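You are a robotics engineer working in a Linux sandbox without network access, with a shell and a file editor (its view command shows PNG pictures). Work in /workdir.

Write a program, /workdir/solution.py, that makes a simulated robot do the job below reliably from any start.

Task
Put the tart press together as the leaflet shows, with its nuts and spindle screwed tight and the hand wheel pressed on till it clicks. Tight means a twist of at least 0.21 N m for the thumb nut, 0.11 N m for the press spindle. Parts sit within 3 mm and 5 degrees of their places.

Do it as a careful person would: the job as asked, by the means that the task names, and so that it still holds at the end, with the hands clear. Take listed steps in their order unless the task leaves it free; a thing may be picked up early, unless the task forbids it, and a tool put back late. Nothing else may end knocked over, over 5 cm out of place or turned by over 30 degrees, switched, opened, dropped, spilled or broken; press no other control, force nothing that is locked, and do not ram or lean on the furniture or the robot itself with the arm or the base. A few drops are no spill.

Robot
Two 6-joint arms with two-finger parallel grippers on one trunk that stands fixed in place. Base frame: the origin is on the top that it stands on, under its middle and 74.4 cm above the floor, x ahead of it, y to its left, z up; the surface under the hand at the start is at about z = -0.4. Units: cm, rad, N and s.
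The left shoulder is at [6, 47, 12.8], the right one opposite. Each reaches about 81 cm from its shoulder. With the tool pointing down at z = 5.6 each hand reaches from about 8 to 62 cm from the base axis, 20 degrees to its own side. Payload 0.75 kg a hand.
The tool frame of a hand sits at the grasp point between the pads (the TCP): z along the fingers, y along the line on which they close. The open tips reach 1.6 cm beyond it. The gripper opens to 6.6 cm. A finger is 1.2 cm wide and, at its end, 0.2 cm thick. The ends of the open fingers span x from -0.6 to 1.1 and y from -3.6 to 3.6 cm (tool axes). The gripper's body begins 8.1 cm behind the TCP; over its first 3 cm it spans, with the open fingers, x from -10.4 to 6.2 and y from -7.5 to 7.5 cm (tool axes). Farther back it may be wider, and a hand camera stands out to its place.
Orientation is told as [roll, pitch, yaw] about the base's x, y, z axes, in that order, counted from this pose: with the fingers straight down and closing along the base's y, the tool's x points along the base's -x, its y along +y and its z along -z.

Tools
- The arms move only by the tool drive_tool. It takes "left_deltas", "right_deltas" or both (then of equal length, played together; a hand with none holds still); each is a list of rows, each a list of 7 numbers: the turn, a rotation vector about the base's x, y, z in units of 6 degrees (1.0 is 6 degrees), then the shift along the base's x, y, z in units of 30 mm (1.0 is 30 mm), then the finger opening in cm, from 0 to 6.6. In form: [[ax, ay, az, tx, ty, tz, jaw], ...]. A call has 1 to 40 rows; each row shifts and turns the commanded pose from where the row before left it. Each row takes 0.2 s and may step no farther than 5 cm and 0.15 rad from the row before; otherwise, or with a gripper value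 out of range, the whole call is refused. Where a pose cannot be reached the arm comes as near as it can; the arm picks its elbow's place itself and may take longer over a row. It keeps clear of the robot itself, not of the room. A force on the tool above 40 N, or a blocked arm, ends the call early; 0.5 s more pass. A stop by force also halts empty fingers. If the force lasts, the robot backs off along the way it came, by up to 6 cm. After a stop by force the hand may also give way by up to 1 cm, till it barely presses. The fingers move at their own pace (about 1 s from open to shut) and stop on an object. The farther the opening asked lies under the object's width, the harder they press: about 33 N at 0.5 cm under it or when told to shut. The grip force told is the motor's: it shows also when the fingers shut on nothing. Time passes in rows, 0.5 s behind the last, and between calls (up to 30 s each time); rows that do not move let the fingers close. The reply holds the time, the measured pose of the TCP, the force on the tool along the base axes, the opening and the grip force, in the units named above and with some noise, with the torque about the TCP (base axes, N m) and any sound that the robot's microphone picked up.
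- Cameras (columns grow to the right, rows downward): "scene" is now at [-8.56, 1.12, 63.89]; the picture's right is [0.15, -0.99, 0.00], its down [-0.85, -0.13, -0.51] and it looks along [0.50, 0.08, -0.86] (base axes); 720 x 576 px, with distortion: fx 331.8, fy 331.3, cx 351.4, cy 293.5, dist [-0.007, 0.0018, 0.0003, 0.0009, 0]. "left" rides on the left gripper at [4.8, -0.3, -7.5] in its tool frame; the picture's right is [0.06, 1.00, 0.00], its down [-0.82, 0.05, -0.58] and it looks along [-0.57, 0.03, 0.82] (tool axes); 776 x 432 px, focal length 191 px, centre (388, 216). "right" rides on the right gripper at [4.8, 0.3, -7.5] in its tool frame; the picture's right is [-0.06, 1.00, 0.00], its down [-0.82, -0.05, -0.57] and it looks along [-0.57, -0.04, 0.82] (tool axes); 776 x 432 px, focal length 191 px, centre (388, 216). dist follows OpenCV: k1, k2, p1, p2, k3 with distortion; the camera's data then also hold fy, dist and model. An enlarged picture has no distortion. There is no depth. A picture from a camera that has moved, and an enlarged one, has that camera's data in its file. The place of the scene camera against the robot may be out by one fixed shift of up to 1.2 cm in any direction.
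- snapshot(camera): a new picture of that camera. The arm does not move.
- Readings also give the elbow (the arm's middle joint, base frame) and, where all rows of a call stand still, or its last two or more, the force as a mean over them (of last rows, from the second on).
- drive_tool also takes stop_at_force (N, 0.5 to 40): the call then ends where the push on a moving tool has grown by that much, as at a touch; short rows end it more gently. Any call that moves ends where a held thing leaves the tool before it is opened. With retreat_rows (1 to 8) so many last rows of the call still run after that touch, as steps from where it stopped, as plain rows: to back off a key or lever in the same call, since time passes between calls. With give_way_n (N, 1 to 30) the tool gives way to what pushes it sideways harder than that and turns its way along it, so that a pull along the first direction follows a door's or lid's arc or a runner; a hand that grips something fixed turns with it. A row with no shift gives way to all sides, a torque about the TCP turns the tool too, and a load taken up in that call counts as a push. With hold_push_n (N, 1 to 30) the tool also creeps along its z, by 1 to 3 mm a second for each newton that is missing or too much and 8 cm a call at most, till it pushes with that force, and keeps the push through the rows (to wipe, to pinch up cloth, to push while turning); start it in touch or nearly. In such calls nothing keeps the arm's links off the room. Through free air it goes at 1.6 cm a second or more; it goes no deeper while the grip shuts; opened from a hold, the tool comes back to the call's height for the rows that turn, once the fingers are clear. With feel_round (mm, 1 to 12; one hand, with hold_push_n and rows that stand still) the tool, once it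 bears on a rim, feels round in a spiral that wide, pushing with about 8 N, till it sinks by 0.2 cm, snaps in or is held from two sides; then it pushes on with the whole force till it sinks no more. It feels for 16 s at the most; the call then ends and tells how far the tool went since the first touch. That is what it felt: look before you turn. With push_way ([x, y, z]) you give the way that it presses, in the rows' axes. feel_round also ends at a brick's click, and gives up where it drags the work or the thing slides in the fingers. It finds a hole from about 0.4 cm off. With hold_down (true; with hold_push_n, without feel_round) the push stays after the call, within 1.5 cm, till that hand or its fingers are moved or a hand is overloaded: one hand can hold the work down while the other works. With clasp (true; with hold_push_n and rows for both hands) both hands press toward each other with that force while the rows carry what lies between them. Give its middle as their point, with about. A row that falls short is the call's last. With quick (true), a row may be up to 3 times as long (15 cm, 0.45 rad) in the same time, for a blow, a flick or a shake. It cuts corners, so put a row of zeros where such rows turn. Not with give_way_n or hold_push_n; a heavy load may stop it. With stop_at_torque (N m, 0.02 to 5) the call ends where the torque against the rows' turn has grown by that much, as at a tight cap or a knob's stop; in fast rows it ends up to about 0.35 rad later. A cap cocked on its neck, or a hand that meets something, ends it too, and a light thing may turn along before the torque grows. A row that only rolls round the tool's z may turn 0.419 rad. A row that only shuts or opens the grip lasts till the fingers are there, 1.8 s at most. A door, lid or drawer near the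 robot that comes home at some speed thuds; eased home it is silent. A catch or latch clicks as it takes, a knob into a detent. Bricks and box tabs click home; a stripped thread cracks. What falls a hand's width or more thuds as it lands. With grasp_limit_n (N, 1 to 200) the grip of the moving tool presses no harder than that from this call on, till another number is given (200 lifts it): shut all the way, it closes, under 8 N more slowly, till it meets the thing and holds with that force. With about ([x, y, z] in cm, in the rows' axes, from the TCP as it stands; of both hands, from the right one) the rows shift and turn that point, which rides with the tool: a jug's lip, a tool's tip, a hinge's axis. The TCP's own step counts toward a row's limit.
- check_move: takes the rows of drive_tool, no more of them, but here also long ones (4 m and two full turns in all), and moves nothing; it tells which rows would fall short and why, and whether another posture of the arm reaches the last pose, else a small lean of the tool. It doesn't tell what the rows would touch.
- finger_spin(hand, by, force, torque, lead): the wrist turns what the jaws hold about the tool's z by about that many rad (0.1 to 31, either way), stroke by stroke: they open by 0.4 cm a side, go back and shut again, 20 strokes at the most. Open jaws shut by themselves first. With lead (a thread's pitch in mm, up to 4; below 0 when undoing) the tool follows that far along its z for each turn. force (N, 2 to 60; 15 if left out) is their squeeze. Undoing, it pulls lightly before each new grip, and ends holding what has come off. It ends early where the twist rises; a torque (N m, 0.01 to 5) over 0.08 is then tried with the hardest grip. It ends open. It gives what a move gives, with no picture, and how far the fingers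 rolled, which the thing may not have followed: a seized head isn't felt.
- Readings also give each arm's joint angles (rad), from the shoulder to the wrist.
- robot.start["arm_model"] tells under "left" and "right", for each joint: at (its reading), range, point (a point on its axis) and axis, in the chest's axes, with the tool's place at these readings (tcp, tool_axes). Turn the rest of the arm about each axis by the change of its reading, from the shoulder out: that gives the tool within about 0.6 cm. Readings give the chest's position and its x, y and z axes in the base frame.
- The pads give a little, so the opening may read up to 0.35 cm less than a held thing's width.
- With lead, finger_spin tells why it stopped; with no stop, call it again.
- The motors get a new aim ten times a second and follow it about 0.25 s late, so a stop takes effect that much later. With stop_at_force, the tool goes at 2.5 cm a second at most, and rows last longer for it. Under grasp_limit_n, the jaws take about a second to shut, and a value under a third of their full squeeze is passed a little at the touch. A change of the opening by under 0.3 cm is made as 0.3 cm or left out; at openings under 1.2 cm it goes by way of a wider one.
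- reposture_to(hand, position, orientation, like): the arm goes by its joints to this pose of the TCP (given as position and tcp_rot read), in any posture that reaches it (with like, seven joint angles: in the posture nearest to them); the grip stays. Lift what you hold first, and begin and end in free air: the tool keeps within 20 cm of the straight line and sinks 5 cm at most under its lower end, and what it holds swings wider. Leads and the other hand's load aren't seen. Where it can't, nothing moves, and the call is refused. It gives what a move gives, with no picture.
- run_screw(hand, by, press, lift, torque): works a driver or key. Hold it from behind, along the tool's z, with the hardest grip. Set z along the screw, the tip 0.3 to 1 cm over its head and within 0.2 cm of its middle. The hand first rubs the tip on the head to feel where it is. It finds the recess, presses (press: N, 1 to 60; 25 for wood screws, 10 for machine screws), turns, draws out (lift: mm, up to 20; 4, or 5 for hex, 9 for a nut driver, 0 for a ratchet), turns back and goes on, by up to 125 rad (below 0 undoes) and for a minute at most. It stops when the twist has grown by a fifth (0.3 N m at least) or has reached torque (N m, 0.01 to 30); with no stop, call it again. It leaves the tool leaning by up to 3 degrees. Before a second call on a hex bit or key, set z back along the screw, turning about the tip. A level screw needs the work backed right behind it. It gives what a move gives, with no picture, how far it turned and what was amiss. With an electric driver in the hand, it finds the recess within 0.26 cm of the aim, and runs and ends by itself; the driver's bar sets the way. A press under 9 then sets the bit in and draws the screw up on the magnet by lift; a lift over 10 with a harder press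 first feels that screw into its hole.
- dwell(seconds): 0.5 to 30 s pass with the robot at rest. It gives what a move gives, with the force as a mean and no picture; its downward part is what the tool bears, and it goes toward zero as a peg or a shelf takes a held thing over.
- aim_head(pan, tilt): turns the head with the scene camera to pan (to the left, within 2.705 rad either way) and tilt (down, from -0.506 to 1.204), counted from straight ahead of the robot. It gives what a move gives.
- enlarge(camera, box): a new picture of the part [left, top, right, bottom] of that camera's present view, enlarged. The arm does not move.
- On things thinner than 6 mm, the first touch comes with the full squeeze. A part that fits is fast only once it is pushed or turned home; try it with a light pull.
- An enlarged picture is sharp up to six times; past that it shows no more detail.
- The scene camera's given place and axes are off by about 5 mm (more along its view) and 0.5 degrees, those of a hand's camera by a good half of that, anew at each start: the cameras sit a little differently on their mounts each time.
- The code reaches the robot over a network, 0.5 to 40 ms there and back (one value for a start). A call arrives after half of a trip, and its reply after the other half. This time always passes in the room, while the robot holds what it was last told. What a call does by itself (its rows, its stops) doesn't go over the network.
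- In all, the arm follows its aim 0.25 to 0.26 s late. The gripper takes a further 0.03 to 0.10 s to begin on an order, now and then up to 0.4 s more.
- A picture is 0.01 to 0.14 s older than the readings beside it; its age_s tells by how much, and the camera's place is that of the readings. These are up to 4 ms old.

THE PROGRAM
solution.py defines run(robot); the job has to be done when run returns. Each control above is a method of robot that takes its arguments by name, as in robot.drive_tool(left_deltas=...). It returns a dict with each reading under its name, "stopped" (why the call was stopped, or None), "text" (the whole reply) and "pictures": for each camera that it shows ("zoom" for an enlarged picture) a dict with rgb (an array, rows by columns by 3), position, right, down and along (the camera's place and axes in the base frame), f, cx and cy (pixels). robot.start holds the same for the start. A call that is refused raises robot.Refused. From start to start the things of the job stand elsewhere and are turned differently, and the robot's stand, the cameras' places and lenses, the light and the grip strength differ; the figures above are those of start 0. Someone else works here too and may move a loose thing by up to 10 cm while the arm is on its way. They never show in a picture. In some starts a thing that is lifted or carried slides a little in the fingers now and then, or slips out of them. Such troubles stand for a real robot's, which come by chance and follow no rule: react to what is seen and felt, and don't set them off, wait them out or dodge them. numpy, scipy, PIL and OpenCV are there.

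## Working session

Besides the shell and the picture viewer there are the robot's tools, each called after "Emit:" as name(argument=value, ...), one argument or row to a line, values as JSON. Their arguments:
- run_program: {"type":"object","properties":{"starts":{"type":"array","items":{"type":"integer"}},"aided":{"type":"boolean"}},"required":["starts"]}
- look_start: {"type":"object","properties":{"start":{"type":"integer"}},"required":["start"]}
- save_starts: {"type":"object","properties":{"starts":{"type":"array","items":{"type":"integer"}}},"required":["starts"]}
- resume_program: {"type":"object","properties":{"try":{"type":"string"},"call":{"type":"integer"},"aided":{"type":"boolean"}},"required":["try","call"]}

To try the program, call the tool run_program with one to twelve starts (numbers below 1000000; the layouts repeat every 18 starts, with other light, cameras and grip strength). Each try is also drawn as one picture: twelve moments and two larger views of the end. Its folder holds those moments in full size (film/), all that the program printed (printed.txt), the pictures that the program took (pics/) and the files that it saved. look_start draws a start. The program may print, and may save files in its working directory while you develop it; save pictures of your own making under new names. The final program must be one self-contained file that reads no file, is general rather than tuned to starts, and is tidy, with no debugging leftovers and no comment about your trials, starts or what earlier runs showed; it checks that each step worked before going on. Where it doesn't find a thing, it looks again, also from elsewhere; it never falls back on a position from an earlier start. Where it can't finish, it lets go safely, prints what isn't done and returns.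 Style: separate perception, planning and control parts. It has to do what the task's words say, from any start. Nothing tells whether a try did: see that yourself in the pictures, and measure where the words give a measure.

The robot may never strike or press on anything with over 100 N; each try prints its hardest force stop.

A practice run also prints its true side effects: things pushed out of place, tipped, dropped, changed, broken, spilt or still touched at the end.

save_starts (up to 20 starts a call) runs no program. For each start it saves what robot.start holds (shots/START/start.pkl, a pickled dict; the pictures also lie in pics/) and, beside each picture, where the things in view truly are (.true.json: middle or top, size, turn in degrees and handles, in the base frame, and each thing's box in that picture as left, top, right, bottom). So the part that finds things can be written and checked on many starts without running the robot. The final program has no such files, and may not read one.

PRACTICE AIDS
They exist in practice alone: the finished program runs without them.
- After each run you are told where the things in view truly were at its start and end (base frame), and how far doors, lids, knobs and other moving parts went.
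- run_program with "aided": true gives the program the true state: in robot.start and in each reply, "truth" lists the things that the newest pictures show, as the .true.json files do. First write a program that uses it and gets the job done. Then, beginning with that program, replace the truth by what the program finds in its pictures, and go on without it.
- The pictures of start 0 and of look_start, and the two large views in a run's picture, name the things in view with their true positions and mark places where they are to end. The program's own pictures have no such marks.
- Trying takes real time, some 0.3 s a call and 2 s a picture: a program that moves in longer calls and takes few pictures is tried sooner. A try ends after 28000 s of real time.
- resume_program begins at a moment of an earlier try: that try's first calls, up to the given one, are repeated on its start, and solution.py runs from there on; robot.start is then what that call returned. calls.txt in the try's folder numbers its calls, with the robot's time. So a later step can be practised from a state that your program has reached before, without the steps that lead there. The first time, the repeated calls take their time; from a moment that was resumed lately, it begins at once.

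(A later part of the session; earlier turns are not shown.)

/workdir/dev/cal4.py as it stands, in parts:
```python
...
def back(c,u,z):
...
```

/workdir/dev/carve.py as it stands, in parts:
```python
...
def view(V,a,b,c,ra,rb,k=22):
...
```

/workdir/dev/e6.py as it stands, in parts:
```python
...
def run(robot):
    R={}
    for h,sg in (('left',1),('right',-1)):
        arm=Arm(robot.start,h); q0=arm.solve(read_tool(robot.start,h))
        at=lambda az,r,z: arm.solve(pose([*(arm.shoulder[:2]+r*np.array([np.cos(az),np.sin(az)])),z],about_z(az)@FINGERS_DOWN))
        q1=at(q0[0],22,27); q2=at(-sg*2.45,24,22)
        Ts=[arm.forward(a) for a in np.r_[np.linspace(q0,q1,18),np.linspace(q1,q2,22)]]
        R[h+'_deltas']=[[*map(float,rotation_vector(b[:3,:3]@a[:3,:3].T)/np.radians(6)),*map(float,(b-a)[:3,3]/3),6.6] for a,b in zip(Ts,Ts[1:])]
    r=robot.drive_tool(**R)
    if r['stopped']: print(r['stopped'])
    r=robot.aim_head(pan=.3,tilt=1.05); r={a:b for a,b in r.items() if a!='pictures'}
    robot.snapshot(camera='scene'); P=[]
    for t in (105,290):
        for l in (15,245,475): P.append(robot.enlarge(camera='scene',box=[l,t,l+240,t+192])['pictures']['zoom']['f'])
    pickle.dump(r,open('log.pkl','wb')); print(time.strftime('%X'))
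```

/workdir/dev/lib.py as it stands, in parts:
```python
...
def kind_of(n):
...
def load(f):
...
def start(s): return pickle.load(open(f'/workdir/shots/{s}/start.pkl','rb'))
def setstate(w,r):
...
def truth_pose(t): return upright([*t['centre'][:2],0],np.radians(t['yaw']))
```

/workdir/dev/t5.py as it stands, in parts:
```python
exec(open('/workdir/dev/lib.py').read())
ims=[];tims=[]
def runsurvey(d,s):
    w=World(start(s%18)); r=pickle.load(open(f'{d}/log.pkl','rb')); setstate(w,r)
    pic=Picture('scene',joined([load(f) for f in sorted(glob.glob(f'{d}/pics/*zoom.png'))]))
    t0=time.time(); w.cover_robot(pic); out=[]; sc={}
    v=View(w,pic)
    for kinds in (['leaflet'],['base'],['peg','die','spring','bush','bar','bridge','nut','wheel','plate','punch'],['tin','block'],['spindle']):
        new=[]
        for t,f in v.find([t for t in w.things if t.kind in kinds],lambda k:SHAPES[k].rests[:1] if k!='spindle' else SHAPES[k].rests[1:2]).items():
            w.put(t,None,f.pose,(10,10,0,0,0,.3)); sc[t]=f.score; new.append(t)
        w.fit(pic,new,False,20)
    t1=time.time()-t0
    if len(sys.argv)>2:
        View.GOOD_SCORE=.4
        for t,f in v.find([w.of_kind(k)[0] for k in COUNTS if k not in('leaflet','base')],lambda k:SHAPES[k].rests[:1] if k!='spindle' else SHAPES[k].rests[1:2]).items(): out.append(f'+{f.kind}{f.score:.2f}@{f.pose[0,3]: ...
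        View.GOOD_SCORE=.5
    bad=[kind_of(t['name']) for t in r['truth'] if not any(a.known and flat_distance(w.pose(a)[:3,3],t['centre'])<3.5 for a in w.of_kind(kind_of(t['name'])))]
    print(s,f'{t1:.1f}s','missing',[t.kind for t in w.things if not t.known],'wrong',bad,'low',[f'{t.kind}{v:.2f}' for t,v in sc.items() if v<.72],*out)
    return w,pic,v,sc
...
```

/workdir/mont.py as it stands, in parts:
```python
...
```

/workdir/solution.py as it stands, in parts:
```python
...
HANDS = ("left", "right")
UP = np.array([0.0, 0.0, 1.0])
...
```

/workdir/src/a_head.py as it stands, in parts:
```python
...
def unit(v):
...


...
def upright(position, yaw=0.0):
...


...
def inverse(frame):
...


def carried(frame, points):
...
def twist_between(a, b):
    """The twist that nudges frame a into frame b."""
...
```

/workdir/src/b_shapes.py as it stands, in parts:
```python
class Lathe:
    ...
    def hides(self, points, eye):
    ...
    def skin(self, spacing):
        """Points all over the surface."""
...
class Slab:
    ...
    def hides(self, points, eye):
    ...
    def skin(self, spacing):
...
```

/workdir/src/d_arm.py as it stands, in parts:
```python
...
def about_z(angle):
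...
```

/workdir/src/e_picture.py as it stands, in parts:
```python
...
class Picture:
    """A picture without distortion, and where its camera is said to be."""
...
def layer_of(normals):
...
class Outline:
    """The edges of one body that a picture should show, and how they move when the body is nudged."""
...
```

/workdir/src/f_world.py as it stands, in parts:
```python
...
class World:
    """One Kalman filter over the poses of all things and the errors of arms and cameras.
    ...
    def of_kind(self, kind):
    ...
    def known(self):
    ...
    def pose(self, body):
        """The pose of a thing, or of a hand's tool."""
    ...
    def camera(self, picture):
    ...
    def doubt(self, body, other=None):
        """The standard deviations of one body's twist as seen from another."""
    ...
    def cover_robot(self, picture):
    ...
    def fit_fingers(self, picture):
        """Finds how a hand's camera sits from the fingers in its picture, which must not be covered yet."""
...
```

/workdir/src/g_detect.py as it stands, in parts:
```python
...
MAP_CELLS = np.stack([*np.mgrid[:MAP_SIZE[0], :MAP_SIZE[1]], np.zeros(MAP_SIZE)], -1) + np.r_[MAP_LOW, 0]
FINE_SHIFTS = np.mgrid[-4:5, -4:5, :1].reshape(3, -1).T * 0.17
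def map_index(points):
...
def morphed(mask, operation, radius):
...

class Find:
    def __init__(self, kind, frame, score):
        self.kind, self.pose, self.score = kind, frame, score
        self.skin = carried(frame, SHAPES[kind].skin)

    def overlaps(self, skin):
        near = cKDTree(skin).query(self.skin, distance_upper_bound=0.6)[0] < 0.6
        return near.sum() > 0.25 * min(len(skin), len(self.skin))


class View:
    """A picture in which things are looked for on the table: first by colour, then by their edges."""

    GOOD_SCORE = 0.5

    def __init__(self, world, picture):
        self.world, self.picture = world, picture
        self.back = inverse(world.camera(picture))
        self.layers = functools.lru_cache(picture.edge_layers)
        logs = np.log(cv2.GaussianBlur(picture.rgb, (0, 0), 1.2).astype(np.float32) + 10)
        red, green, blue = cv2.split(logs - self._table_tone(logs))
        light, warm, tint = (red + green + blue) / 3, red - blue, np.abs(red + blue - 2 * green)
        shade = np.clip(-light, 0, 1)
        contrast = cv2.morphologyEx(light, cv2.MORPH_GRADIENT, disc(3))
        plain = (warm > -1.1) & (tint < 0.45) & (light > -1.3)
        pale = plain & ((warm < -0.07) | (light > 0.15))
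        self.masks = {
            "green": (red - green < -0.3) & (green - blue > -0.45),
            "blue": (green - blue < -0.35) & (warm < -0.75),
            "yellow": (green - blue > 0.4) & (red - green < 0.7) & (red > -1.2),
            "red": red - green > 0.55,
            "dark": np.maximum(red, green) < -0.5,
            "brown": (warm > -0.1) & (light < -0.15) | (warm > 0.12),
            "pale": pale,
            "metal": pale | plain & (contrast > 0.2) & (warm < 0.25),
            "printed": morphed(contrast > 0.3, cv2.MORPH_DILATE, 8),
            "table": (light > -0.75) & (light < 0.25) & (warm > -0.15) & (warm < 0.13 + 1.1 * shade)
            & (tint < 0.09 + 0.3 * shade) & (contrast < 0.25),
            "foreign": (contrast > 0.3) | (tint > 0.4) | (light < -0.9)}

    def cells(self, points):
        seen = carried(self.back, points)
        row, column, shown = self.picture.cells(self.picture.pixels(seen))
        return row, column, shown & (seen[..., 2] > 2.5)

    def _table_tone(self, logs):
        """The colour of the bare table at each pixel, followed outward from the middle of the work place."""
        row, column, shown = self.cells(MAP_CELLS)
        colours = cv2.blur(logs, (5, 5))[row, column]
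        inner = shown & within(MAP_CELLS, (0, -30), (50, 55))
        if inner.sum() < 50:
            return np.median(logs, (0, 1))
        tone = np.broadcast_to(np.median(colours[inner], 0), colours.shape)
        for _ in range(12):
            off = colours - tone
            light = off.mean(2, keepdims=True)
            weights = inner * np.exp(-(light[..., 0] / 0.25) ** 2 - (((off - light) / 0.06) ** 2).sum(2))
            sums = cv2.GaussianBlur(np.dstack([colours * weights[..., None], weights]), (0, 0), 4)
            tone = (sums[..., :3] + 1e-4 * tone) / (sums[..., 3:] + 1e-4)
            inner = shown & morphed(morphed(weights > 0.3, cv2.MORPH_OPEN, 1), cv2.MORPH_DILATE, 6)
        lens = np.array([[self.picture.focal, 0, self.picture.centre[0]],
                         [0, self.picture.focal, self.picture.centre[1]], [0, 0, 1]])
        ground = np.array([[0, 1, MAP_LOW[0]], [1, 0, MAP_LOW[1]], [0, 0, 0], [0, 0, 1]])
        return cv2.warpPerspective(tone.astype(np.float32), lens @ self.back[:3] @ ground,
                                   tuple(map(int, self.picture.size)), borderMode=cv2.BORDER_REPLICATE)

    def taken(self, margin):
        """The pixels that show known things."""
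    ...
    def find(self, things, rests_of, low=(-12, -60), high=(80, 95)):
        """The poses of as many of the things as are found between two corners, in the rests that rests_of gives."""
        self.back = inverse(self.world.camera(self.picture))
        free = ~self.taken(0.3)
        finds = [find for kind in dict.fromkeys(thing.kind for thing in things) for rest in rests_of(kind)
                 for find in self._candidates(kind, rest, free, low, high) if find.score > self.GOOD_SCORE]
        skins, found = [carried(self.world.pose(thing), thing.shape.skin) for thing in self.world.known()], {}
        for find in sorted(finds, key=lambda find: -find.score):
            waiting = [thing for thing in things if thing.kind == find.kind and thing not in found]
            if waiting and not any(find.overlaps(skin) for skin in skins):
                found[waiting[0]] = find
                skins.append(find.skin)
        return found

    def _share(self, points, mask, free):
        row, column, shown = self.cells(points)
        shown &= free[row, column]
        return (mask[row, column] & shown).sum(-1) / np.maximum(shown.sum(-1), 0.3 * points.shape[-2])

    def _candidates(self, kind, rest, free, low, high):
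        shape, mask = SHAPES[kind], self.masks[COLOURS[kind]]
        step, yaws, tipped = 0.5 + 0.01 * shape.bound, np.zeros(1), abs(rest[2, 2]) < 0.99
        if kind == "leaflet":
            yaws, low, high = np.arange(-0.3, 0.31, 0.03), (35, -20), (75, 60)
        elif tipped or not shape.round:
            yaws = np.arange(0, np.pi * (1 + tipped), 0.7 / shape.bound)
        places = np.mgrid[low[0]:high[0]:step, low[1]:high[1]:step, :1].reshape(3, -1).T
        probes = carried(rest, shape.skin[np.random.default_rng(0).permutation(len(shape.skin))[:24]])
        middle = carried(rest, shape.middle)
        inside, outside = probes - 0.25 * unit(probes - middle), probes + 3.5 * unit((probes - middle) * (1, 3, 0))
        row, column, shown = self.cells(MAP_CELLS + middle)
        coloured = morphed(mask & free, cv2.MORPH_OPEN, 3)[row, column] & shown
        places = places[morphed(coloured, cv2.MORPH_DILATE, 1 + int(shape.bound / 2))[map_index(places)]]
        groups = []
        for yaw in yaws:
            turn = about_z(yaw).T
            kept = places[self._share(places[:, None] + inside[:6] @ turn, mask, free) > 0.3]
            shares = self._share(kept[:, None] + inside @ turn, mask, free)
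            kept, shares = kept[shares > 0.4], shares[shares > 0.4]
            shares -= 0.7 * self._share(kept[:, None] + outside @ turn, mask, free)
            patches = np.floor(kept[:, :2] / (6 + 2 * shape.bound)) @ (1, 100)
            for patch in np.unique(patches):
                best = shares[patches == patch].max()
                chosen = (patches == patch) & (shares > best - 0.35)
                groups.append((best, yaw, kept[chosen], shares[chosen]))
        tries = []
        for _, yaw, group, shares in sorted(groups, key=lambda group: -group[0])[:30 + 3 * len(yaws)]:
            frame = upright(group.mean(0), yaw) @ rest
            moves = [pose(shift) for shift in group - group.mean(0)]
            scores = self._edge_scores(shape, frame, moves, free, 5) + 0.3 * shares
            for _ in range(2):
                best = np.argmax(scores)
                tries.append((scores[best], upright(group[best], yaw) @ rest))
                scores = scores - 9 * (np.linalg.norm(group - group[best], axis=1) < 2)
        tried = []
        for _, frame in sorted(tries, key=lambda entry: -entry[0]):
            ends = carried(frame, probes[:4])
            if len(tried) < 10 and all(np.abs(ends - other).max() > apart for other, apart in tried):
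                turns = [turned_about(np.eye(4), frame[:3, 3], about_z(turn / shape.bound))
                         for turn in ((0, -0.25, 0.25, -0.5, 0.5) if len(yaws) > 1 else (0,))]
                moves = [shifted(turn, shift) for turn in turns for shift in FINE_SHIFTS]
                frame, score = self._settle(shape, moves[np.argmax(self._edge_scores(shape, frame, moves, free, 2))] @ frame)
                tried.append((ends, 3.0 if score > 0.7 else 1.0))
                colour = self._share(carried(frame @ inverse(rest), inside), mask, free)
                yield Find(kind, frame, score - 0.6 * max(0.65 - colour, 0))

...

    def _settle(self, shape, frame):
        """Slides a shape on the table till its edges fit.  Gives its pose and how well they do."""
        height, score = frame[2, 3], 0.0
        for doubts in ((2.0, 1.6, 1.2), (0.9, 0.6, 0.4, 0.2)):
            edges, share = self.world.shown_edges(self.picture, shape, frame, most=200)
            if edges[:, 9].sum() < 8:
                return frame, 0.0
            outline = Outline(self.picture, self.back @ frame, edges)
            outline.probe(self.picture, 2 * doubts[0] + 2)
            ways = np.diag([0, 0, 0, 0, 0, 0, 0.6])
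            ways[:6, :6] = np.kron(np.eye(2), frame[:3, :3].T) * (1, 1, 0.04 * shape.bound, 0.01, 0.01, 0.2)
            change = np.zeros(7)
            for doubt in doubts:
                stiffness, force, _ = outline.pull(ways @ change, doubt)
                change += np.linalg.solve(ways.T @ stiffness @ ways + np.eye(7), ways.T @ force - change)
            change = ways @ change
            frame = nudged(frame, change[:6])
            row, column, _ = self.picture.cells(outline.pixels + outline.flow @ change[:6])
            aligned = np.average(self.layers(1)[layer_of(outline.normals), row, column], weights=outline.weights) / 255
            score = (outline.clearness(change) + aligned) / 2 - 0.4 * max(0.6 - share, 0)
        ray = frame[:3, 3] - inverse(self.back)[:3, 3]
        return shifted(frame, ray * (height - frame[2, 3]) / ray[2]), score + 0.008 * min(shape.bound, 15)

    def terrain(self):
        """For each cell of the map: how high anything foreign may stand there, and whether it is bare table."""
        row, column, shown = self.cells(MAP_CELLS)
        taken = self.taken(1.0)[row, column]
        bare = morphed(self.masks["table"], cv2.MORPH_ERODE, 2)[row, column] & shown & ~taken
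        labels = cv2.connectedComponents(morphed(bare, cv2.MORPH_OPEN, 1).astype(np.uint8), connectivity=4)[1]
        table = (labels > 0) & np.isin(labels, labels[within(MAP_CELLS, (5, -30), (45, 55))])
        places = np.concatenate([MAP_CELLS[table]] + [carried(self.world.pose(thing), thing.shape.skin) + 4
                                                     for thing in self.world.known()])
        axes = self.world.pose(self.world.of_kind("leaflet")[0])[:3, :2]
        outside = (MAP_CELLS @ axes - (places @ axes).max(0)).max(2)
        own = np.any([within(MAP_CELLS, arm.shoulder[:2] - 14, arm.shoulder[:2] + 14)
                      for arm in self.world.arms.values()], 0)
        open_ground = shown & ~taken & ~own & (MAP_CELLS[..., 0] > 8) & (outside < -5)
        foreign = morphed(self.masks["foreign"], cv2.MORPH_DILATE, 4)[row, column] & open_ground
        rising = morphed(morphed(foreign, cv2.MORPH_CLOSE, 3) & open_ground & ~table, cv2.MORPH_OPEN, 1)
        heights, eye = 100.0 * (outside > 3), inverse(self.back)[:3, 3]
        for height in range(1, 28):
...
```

```bash
cd /workdir && python - <<'E'
s=open('/workdir/src/g_detect.py').read()
a=s.index("    def _candidates(");b=s.index("    def _settle(")
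s=s[:a]+'''    def _candidates(self, kind, rest, free, low, high):
        shape, mask = SHAPES[kind], self.masks[COLOURS[kind]]
        step, yaws, tipped = 0.5 + 0.01 * shape.bound, np.zeros(1), abs(rest[2, 2]) < 0.99
        if kind == "leaflet":
            yaws, low, high = np.arange(-0.3, 0.31, 0.03), (35, -20), (75, 60)
        elif tipped or not shape.round:
            yaws = np.arange(0, np.pi * (1 + tipped), 0.7 / shape.bound)
        probes = carried(rest, shape.skin[np.random.default_rng(0).permutation(len(shape.skin))[:24]])
        middle = carried(rest, shape.middle)
        inside, outside = probes - 0.25 * unit(probes - middle), probes + 3.5 * unit((probes - middle) * (1, 3, 0))
        row, column, shown = self.cells(MAP_CELLS + middle)
        coloured = morphed(mask & free, cv2.MORPH_OPEN, 3)[row, column] & shown
        places = np.mgrid[low[0]:high[0]:step, low[1]:high[1]:step, :1].reshape(3, -1).T
        places = places[morphed(coloured, cv2.MORPH_DILATE, 1 + int(shape.bound / 2))[map_index(places)]]
        tries = []
        for yaw in yaws:
            turn = about_z(yaw).T
            kept = places[self._share(places[:, None] + inside[:6] @ turn, mask, free) > 0.3]
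            shares = (self._share(kept[:, None] + inside @ turn, mask, free)
                      - 0.6 * self._share(kept[:, None] + outside @ turn, mask, free) * (kind != "leaflet"))
            kept, shares = kept[shares > 0.33], shares[shares > 0.33]
            patches = np.floor(kept[:, :2] / 30) @ (1, 100)
            for patch in np.unique(patches):
                chosen = np.flatnonzero(patches == patch)
                chosen = chosen[np.argsort(-shares[chosen])[:1500]]
                group, centre = kept[chosen], kept[chosen].mean(0)
                scores = (self._edge_scores(shape, upright(centre, yaw) @ rest, group - centre, [0], free, 5)[0]
                          + 0.4 * shares[chosen])
                for _ in range(4):
                    best = np.argmax(scores)
                    tries.append((scores[best], upright(group[best], yaw) @ rest))
                    scores = scores - 9 * (np.linalg.norm(group - group[best], axis=1) < 2)
        turns, finer = np.array([0, -0.25, 0.25, -0.5, 0.5])[:1 + 4 * (len(yaws) > 1)] / shape.bound, []
        for _, frame in sorted(tries, key=lambda entry: -entry[0])[:10 + len(yaws)]:
            scores = self._edge_scores(shape, frame, FINE_SHIFTS, turns, free, 2)
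            turn, shift = np.unravel_index(np.argmax(scores), scores.shape)
            finer.append((scores.max(), pose(frame[:3, 3] + FINE_SHIFTS[shift], about_z(turns[turn]) @ frame[:3, :3])))
        for _, frame in sorted(finer, key=lambda entry: -entry[0])[:7]:
            frame, score = self._settle(shape, frame)
            colour, table = (self._share(carried(frame @ inverse(rest), points), self.masks[name], free)
                             for points, name in ((inside, COLOURS[kind]), (outside, "table")))
            yield Find(kind, frame, score - 0.6 * max(0.65 - colour, 0) - 0.2 * max(0.5 - table, 0))

    def _edge_scores(self, shape, frame, shifts, turns, free, slack):
        """For each turn and shift of a pose: how many of the shape's edges have their like nearby."""
        eye = inverse(self.back @ frame)[:3, 3]
        edges = shape.edges(eye, 0.3 + 0.06 * shape.bound)
        edges = edges[~shape.hides(edges[:, :3] + 0.05 * edges[:, 6:9], eye)]
        layer = layer_of(Outline(self.picture, self.back @ frame, edges).normals)
        points = np.array([edges[:, :3] @ (about_z(turn) @ frame[:3, :3]).T for turn in turns]) + frame[:3, 3]
        row, column, shown = self.cells(points[:, None] + shifts[:, None])
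        values = np.where(shown & free[row, column], self.layers(slack)[layer, row, column], 90)
        return values @ edges[:, 9] / edges[:, 9].sum() / 255

'''+s[b:]
s=s.replace('(green - blue > -0.45),','(green - blue > -0.45) & (green > -1.3),').replace('(warm < -0.75),','(warm < -0.75) & (blue > -0.6),')
s=s.replace('''        seen = carried(self.back, points)
''','''        seen = carried(self.back, points.reshape(-1, 3)).reshape(points.shape)
''')
open('/workdir/src/g_detect.py','w').write(s)
E
(python dev/t5.py 'runs/008_start1*' 1 & python dev/t5.py 'runs/008_start[2-9]' 1; wait)
```

```text
1 38.9s missing [] wrong [] low ['leaflet0.67', 'punch0.71', 'spindle0.68'] +tin0.51@24,-48 +plate0.47@79,-16 +bridge0.43@15,47 +spindle0.42@39,-43
12 29.5s missing [] wrong [] low [] +tin0.58@26,-45 +spindle0.45@-8,5 +bridge0.43@15,48
13 27.3s missing [] wrong [] low ['spindle0.69'] +tin0.54@26,-30 +bridge0.49@15,47 +spindle0.42@-9,34
16 27.4s missing [] wrong [] low ['leaflet0.71', 'spindle0.68'] +plate0.50@75,55 +tin0.48@26,-50 +bridge0.44@15,45
2 41.9s missing [] wrong [] low ['punch0.70', 'spindle0.64'] +tin0.49@29,-40 +spindle0.41@23,-58
4 24.7s missing ['plate'] wrong ['plate'] low [] +tin0.59@44,-17 +plate0.48@60,-49 +nut0.43@30,-54 +spindle0.43@80,-50
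5 30.7s missing [] wrong [] low [] +tin0.53@33,-45 +bar0.46@16,43 +punch0.43@1,3 +spindle0.41@-7,5
6 29.2s missing [] wrong [] low [] +tin0.56@33,-44
7 40.2s missing [] wrong [] low [] +tin0.55@32,-43 +bar0.53@15,42 +nut0.47@-5,2 +spindle0.45@-7,4 +block0.44@71,-51
9 35.0s missing [] wrong [] low ['spindle0.72'] +tin0.53@30,-48 +plate0.51@4,-39 +spindle0.51@23,-62 +bridge0.44@14,45 +block0.43@77,-27
```

```bash
cd /workdir
python - <<'E'
s=open('/workdir/src/g_detect.py').read()
s=s.replace("GOOD_SCORE = 0.5","GOOD_SCORE = 0.6")
s=s.replace('''        self.back = inverse(world.camera(picture))
        self.layers = functools.lru_cache(picture.edge_layers)
''','''        self.layers = functools.lru_cache(picture.edge_layers)
        self._refresh()
''')
s=s.replace('''    def cells(self, points):
        seen = carried(self.back, points.reshape(-1, 3)).reshape(points.shape)
''','''    def _refresh(self):
        """Takes up what the world has learnt about the camera and the things in view."""
        self.back = inverse(self.world.camera(self.picture))
        self.projection = np.r_[np.c_[self.picture.focal * np.eye(2), self.picture.centre], [UP]] @ self.back[:3]
        self.free = np.pad((~self.taken(0.3) & (self.picture.covered == 0))[2:-2, 2:-2], 2)

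    def _flat_cells(self, points):
        if not points.size:
            return np.zeros(points.shape[:-1], int)
        pixels = cv2.perspectiveTransform(points.reshape(-1, 1, 3).astype(np.float32), self.projection)
        column, row = (np.clip(pixels[..., i] + 0.5, 0, self.picture.size[i] - 1).astype(np.int32) for i in (0, 1))
        return (row * int(self.picture.size[0]) + column).reshape(points.shape[:-1])

    def cells(self, points):
        seen = carried(self.back, points)
''')
s=s.replace('''        lens = np.array([[self.picture.focal, 0, self.picture.centre[0]],
                         [0, self.picture.focal, self.picture.centre[1]], [0, 0, 1]])
''','').replace("lens @ self.back[:3] @ ground","self.projection @ ground")
s=s.replace('''        self.back = inverse(self.world.camera(self.picture))
        free = ~self.taken(0.3)
''','''        self._refresh()
''')
s=s.replace('''        row, column, shown = self.cells(points)
        shown &= free[row, column]
        return (mask[row, column] & shown).sum(-1)''','''        cells = self._flat_cells(points)
        shown = self.free.take(cells)
        return (mask.take(cells) & shown).sum(-1)''')
s=s.replace('''        row, column, shown = self.cells(points[:, None] + shifts[:, None])
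        values = np.where(shown & free[row, column], self.layers(slack)[layer, row, column], 90)
''','''        cells = self._flat_cells(points.astype(np.float32)[:, None] + shifts.astype(np.float32)[:, None])
        values = np.where(self.free.take(cells), self.layers(slack).take(cells + layer * self.free.size), 90)
''')
s=s.replace(", free, ",", ").replace(", free)",")")
s=s.replace("[:1500]","[:800]")
s=s.replace('''bare table."""
        row, column, shown = self.cells(MAP_CELLS)
        taken''','''bare table."""
        self._refresh()
        row, column, shown = self.cells(MAP_CELLS)
        taken''')
open('/workdir/src/g_detect.py','w').write(s)
E
sed -i 's/View.GOOD_SCORE=.5/View.GOOD_SCORE=.6/' dev/t5.py; python -m cProfile -s cumtime dev/t5.py 'runs/008_start1' | head -32 | cut -c1-130
```

```text
         583627 function calls (568054 primitive calls) in 1.201 seconds

   Ordered by: cumulative time

   ncalls  tottime  percall  cumtime  percall filename:lineno(function)
       57    0.004    0.000    1.728    0.030 __init__.py:1(<module>)
    410/1    0.005    0.000    1.203    1.203 {built-in method builtins.exec}
        1    0.000    0.000    1.203    1.203 t5.py:1(<module>)
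    500/7    0.003    0.000    0.661    0.094 <frozen importlib._bootstrap>:1349(_find_and_load)
    499/7    0.002    0.000    0.660    0.094 <frozen importlib._bootstrap>:1304(_find_and_load_unlocked)
    478/8    0.002    0.000    0.659    0.082 <frozen importlib._bootstrap>:911(_load_unlocked)
    388/8    0.001    0.000    0.659    0.082 <frozen importlib._bootstrap_external>:1017(exec_module)
  1187/16    0.004    0.000    0.656    0.041 <frozen importlib._bootstrap>:480(_call_with_frames_removed)
        1    0.000    0.000    0.607    0.607 a_head.py:1(<module>)
   472/49    0.001    0.000    0.512    0.010 {built-in method builtins.__import__}
        1    0.001    0.001    0.506    0.506 t5.py:3(runsurvey)
   361/98    0.001    0.000    0.410    0.004 <frozen importlib._bootstrap>:1398(_handle_fromlist)
    69/32    0.000    0.000    0.350    0.011 <frozen importlib._bootstrap_external>:1323(exec_module)
    69/32    0.015    0.000    0.349    0.011 {built-in method _imp.exec_dynamic}
        1    0.106    0.106    0.261    0.261 g_detect.py:38(__init__)
        1    0.000    0.000    0.217    0.217 _kdtree.py:1(<module>)
        2    0.000    0.000    0.192    0.096 _base.py:1(<module>)
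        1    0.000    0.000    0.187    0.187 _sputils.py:1(<module>)
        2    0.000    0.000    0.186    0.093 _util.py:1(<module>)
        1    0.000    0.000    0.184    0.184 _array_api.py:1(<module>)
      388    0.005    0.000    0.171    0.000 <frozen importlib._bootstrap_external>:1090(get_code)
8188/7576    0.003    0.000    0.158    0.000 {built-in method builtins.hasattr}
        9    0.000    0.000    0.155    0.017 __init__.py:707(__getattr__)
  478/469    0.001    0.000    0.128    0.000 <frozen importlib._bootstrap>:806(module_from_spec)
        6    0.001    0.000    0.128    0.021 <string>:12(load)
    69/66    0.000    0.000    0.118    0.002 <frozen importlib._bootstrap_external>:1315(create_module)
    69/66    0.112    0.002    0.116    0.002 {built-in method _imp.create_dynamic}
```

```bash
cd /workdir && sed -i 's/morphed(mask & free,/morphed(mask \& self.free,/' src/g_detect.py; python -m cProfile -s tottime dev/t5.py 'runs/008_start1' 2>&1 | grep -v '^$' | head -16 | cut -c1-130
```

```text
1 25.8s missing [] wrong [] low ['leaflet0.67', 'punch0.71', 'spindle0.68']
         12932405 function calls (12914600 primitive calls) in 28.251 seconds
   Ordered by: internal time
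   ncalls  tottime  percall  cumtime  percall filename:lineno(function)
     4082    2.642    0.001   19.298    0.005 g_detect.py:175(_edge_scores)
    15484    1.776    0.000    2.035    0.000 b_shapes.py:53(hides)
      117    1.694    0.014   25.112    0.215 g_detect.py:132(_candidates)
    10278    1.688    0.000    1.688    0.000 {method 'take' of 'numpy.ndarray' objects}
    72565    1.540    0.000    4.846    0.000 b_shapes.py:23(_rings)
      171    1.494    0.009    1.494    0.009 {method 'encode' of 'ImagingEncoder' objects}
   463119    1.366    0.000    1.366    0.000 {method 'reduce' of 'numpy.ufunc' objects}
     5138    0.862    0.000    0.862    0.000 {perspectiveTransform}
    72124    0.860    0.000    1.244    0.000 _index_tricks_impl.py:344(__getitem__)
   218659    0.665    0.000    1.241    0.000 _linalg.py:2623(norm)
    70009    0.571    0.000    2.696    0.000 b_shapes.py:167(edge_rows)
    33170    0.556    0.000    1.381    0.000 b_shapes.py:36(_flanks)
```

```bash
cd /workdir && python - <<'E'
s=open('/workdir/src/g_detect.py').read()
s=s.replace('''        eye = inverse(self.back @ frame)[:3, 3]
        edges = shape.edges(eye, 0.3 + 0.06 * shape.bound)
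        edges = edges[~shape.hides(edges[:, :3] + 0.05 * edges[:, 6:9], eye)]
''','''        edges = sketch(shape, tuple(np.rint(4 * unit(inverse(self.back @ frame)[:3, 3]))))
''')
s=s.replace('''class Find:''','''@functools.lru_cache(maxsize=None)
def sketch(shape, direction):
    """A few of the edges that a shape shows from afar."""
    eye = 50 * unit(np.array(direction) + 0.01)
    edges = shape.edges(eye, 0.35 + 0.08 * shape.bound)
    return edges[~shape.hides(edges[:, :3] + 0.05 * edges[:, 6:9], eye)]


class Find:''')
open('/workdir/src/g_detect.py','w').write(s)
E
(python dev/t5.py 'runs/008_start1*' & python dev/t5.py 'runs/008_start[2-9]'; wait)
```

```text
1 10.9s missing [] wrong [] low ['leaflet0.67', 'punch0.70', 'spindle0.68']
12 7.9s missing [] wrong [] low ['leaflet0.71']
13 8.0s missing [] wrong [] low ['spindle0.70']
16 8.1s missing [] wrong [] low ['leaflet0.71', 'spindle0.67']
2 12.2s missing [] wrong [] low ['punch0.72', 'punch0.70', 'spindle0.64']
4 7.2s missing ['plate'] wrong ['plate'] low []
5 8.3s missing [] wrong [] low []
6 8.3s missing [] wrong [] low []
7 12.0s missing [] wrong [] low []
9 9.1s missing [] wrong [] low []
```

```bash
cd /workdir && cat > dev/t9.py <<'E'
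exec(open('/workdir/dev/lib.py').read())
for s in map(int,sys.argv[1:]):
    d=f'runs/004_start{s}'; L=pickle.load(open(d+'/log.pkl','rb')); w=World(start(s))
    T=json.load(open(f'shots/{s}/pics/000_scene.true.json')); T=T if isinstance(T,list) else T['things']
    for t in T:
        th=[a for a in w.of_kind(kind_of(t['name'])) if not a.known]
        if th: w.put(th[0],None,truth_pose(t),(.1,.1,0,0,0,.02))
    for h in HANDS:
        fs=sorted(glob.glob(f'{d}/pics/*_{h}.png'))[1:]; ls=[l for l in L if l['name']=='snapshot' and l['args']['camera']==h]; out=[];t0=time.time();E=[]
        for i,(f,l) in enumerate(zip(fs,ls)):
            setstate(w,l['state']); pic=Picture(h,load(f)); before=w.pose(h); sd=w.doubt(h)
            if i==0: print('fingers',round(w.fit_fingers(pic),2),w.mean[w.slots['mount',h]]*(1,1,1,57,57,57))
            w.cover_robot(pic); met=w.fit(pic,w.known()); tw=twist_between(before,w.pose(h)); E.append(tw)
            out.append(f'{np.linalg.norm(tw[:3])*10:.1f}/{np.linalg.norm(sd[:3])*10:.1f}({np.median(list(met.values())):.1f})')
        print(s,h,f'{(time.time()-t0)/len(fs):.2f}s',*out[:14]); print('   rms',np.sqrt(np.mean(np.square(E[8:]),0))*(10,10,10,57,57,57),'mount',w.mean[w.slots['mount',h]]*(1,1,1,57,57,57),'off',np.degrees(w.mean[w.slots['offsets',h]]),'sag',np.degrees(w.mean[w.slots['sag',h]]))
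E
(python dev/t9.py 0 2 >/tmp/a.txt & python dev/t9.py 1; wait; cat /tmp/a.txt)
```

```text
fingers 0.88 [ 0.12 -0.23  0.27  0.09  0.18 -0.23]
1 left 0.12s 5.4/23.4(0.9) 1.6/1.6(0.9) 3.6/3.8(0.8) 2.3/1.7(0.9) 1.8/1.3(0.8) 1.2/1.5(0.8) 0.6/1.3(0.8) 1.1/1.1(0.9) 0.2/1.2(0.9) 0.5/1.2(0.9) 0.2/1.1(0.8) 0.4/1.1(0.9) 0.4/1.1(0.8) 1.1/1.0(0.9)
   rms [0.37 0.42 0.24 0.05 0.07 0.05] mount [ 0.14 -0.24  0.22  0.14  0.13 -0.23] off [-0.09 -0.48  0.36  0.57 -1.94  3.73] sag [0.09 0.02 0.09 0.2  0.09 0.02]
fingers 0.94 [ 0.07  0.13 -0.02 -0.2  -0.09 -0.01]
1 right 0.11s 2.4/19.0(0.8) 4.3/4.7(0.9) 0.8/1.6(0.9) 0.6/1.6(0.9) 1.3/1.3(0.9) 0.6/1.2(0.9) 1.3/1.2(0.9) 0.1/1.1(0.9) 0.4/1.3(0.9) 0.4/1.1(0.9) 0.2/0.9(0.9) 0.6/1.1(0.9) 0.3/1.1(0.9) 0.3/1.2(0.9)
   rms [0.33 0.31 0.31 0.06 0.05 0.05] mount [ 0.06  0.09 -0.06 -0.29 -0.04  0.01] off [-1.15 -0.1  -0.07  3.41  0.48  0.9 ] sag [0.08 0.01 0.24 0.25 0.02 0.02]
fingers 0.93 [ 0.01  0.01  0.36 -0.07  0.25 -0.33]
0 left 0.14s 2.3/23.5(0.9) 2.2/1.8(0.9) 2.3/3.4(0.9) 1.4/1.7(0.9) 1.7/1.3(0.9) 1.0/1.4(0.9) 1.2/1.3(0.9) 0.4/1.1(0.9) 0.7/1.2(0.9) 0.7/1.2(0.9) 0.2/1.1(0.9) 0.4/1.1(0.9) 0.8/1.1(0.9) 0.5/1.0(0.9)
   rms [0.47 0.5  0.97 0.14 0.15 0.06] mount [ 0.01 -0.01  0.32 -0.04  0.29 -0.32] off [ 0.58 -0.43 -0.75 -1.9  -0.35 -1.59] sag [-0.    0.01  0.71 -0.06 -0.19 -0.  ]
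fingers 0.94 [ 0.15 -0.2  -0.04  0.01  0.02  0.11]
0 right 0.11s 1.0/19.0(0.8) 3.1/4.7(0.9) 1.2/1.6(0.9) 0.3/1.6(0.9) 0.8/1.3(0.9) 1.0/1.2(0.9) 1.2/1.2(0.9) 0.2/1.1(0.9) 0.5/1.3(0.8) 0.8/1.1(0.9) 0.3/0.9(0.9) 0.5/1.1(0.8) 0.9/1.1(0.9) 0.3/1.2(0.9)
   rms [0.36 0.32 0.21 0.08 0.04 0.07] mount [ 0.14 -0.23 -0.08 -0.07  0.07  0.11] off [-0.15  0.45 -0.04  0.38 -0.25  1.74] sag [0.06 0.06 0.16 0.2  0.13 0.  ]
fingers 0.89 [-0.27  0.17  0.01 -0.07  0.05 -0.13]
2 left 0.13s 8.4/23.5(0.9) 0.9/1.7(0.9) 1.8/3.6(0.9) 0.8/1.7(0.9) 1.2/1.3(0.9) 1.1/1.5(0.8) 0.4/1.3(0.8) 0.7/1.1(0.9) 0.6/1.2(0.9) 0.7/1.2(0.9) 0.3/1.1(0.9) 0.5/1.1(0.9) 1.0/1.1(0.9) 1.1/1.0(0.9)
   rms [0.48 0.47 0.26 0.05 0.09 0.06] mount [-0.25  0.14 -0.04 -0.05 -0.03 -0.14] off [-1.67 -0.16  0.47  5.34 -2.08 -1.21] sag [ 0.1   0.08 -0.11  0.09 -0.02 -0.01]
fingers 0.94 [ 0.05  0.07  0.13 -0.1   0.02  0.23]
2 right 0.11s 3.6/18.9(0.8) 1.3/4.7(0.9) 1.5/1.7(0.9) 1.3/1.7(0.9) 0.5/1.3(0.9) 0.5/1.2(0.9) 0.7/1.2(0.9) 0.7/1.1(0.9) 0.3/1.3(0.9) 0.9/1.1(0.9) 0.4/0.9(0.8) 1.0/1.1(0.8) 0.6/1.2(0.9) 0.3/1.2(0.9)
   rms [0.36 0.31 0.38 0.05 0.07 0.06] mount [ 0.05  0.07  0.12 -0.05  0.08  0.25] off [ 0.2   0.57 -0.63 -0.71  0.76 -2.04] sag [-0.   -0.22  0.25  0.12  0.08  0.01]
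```

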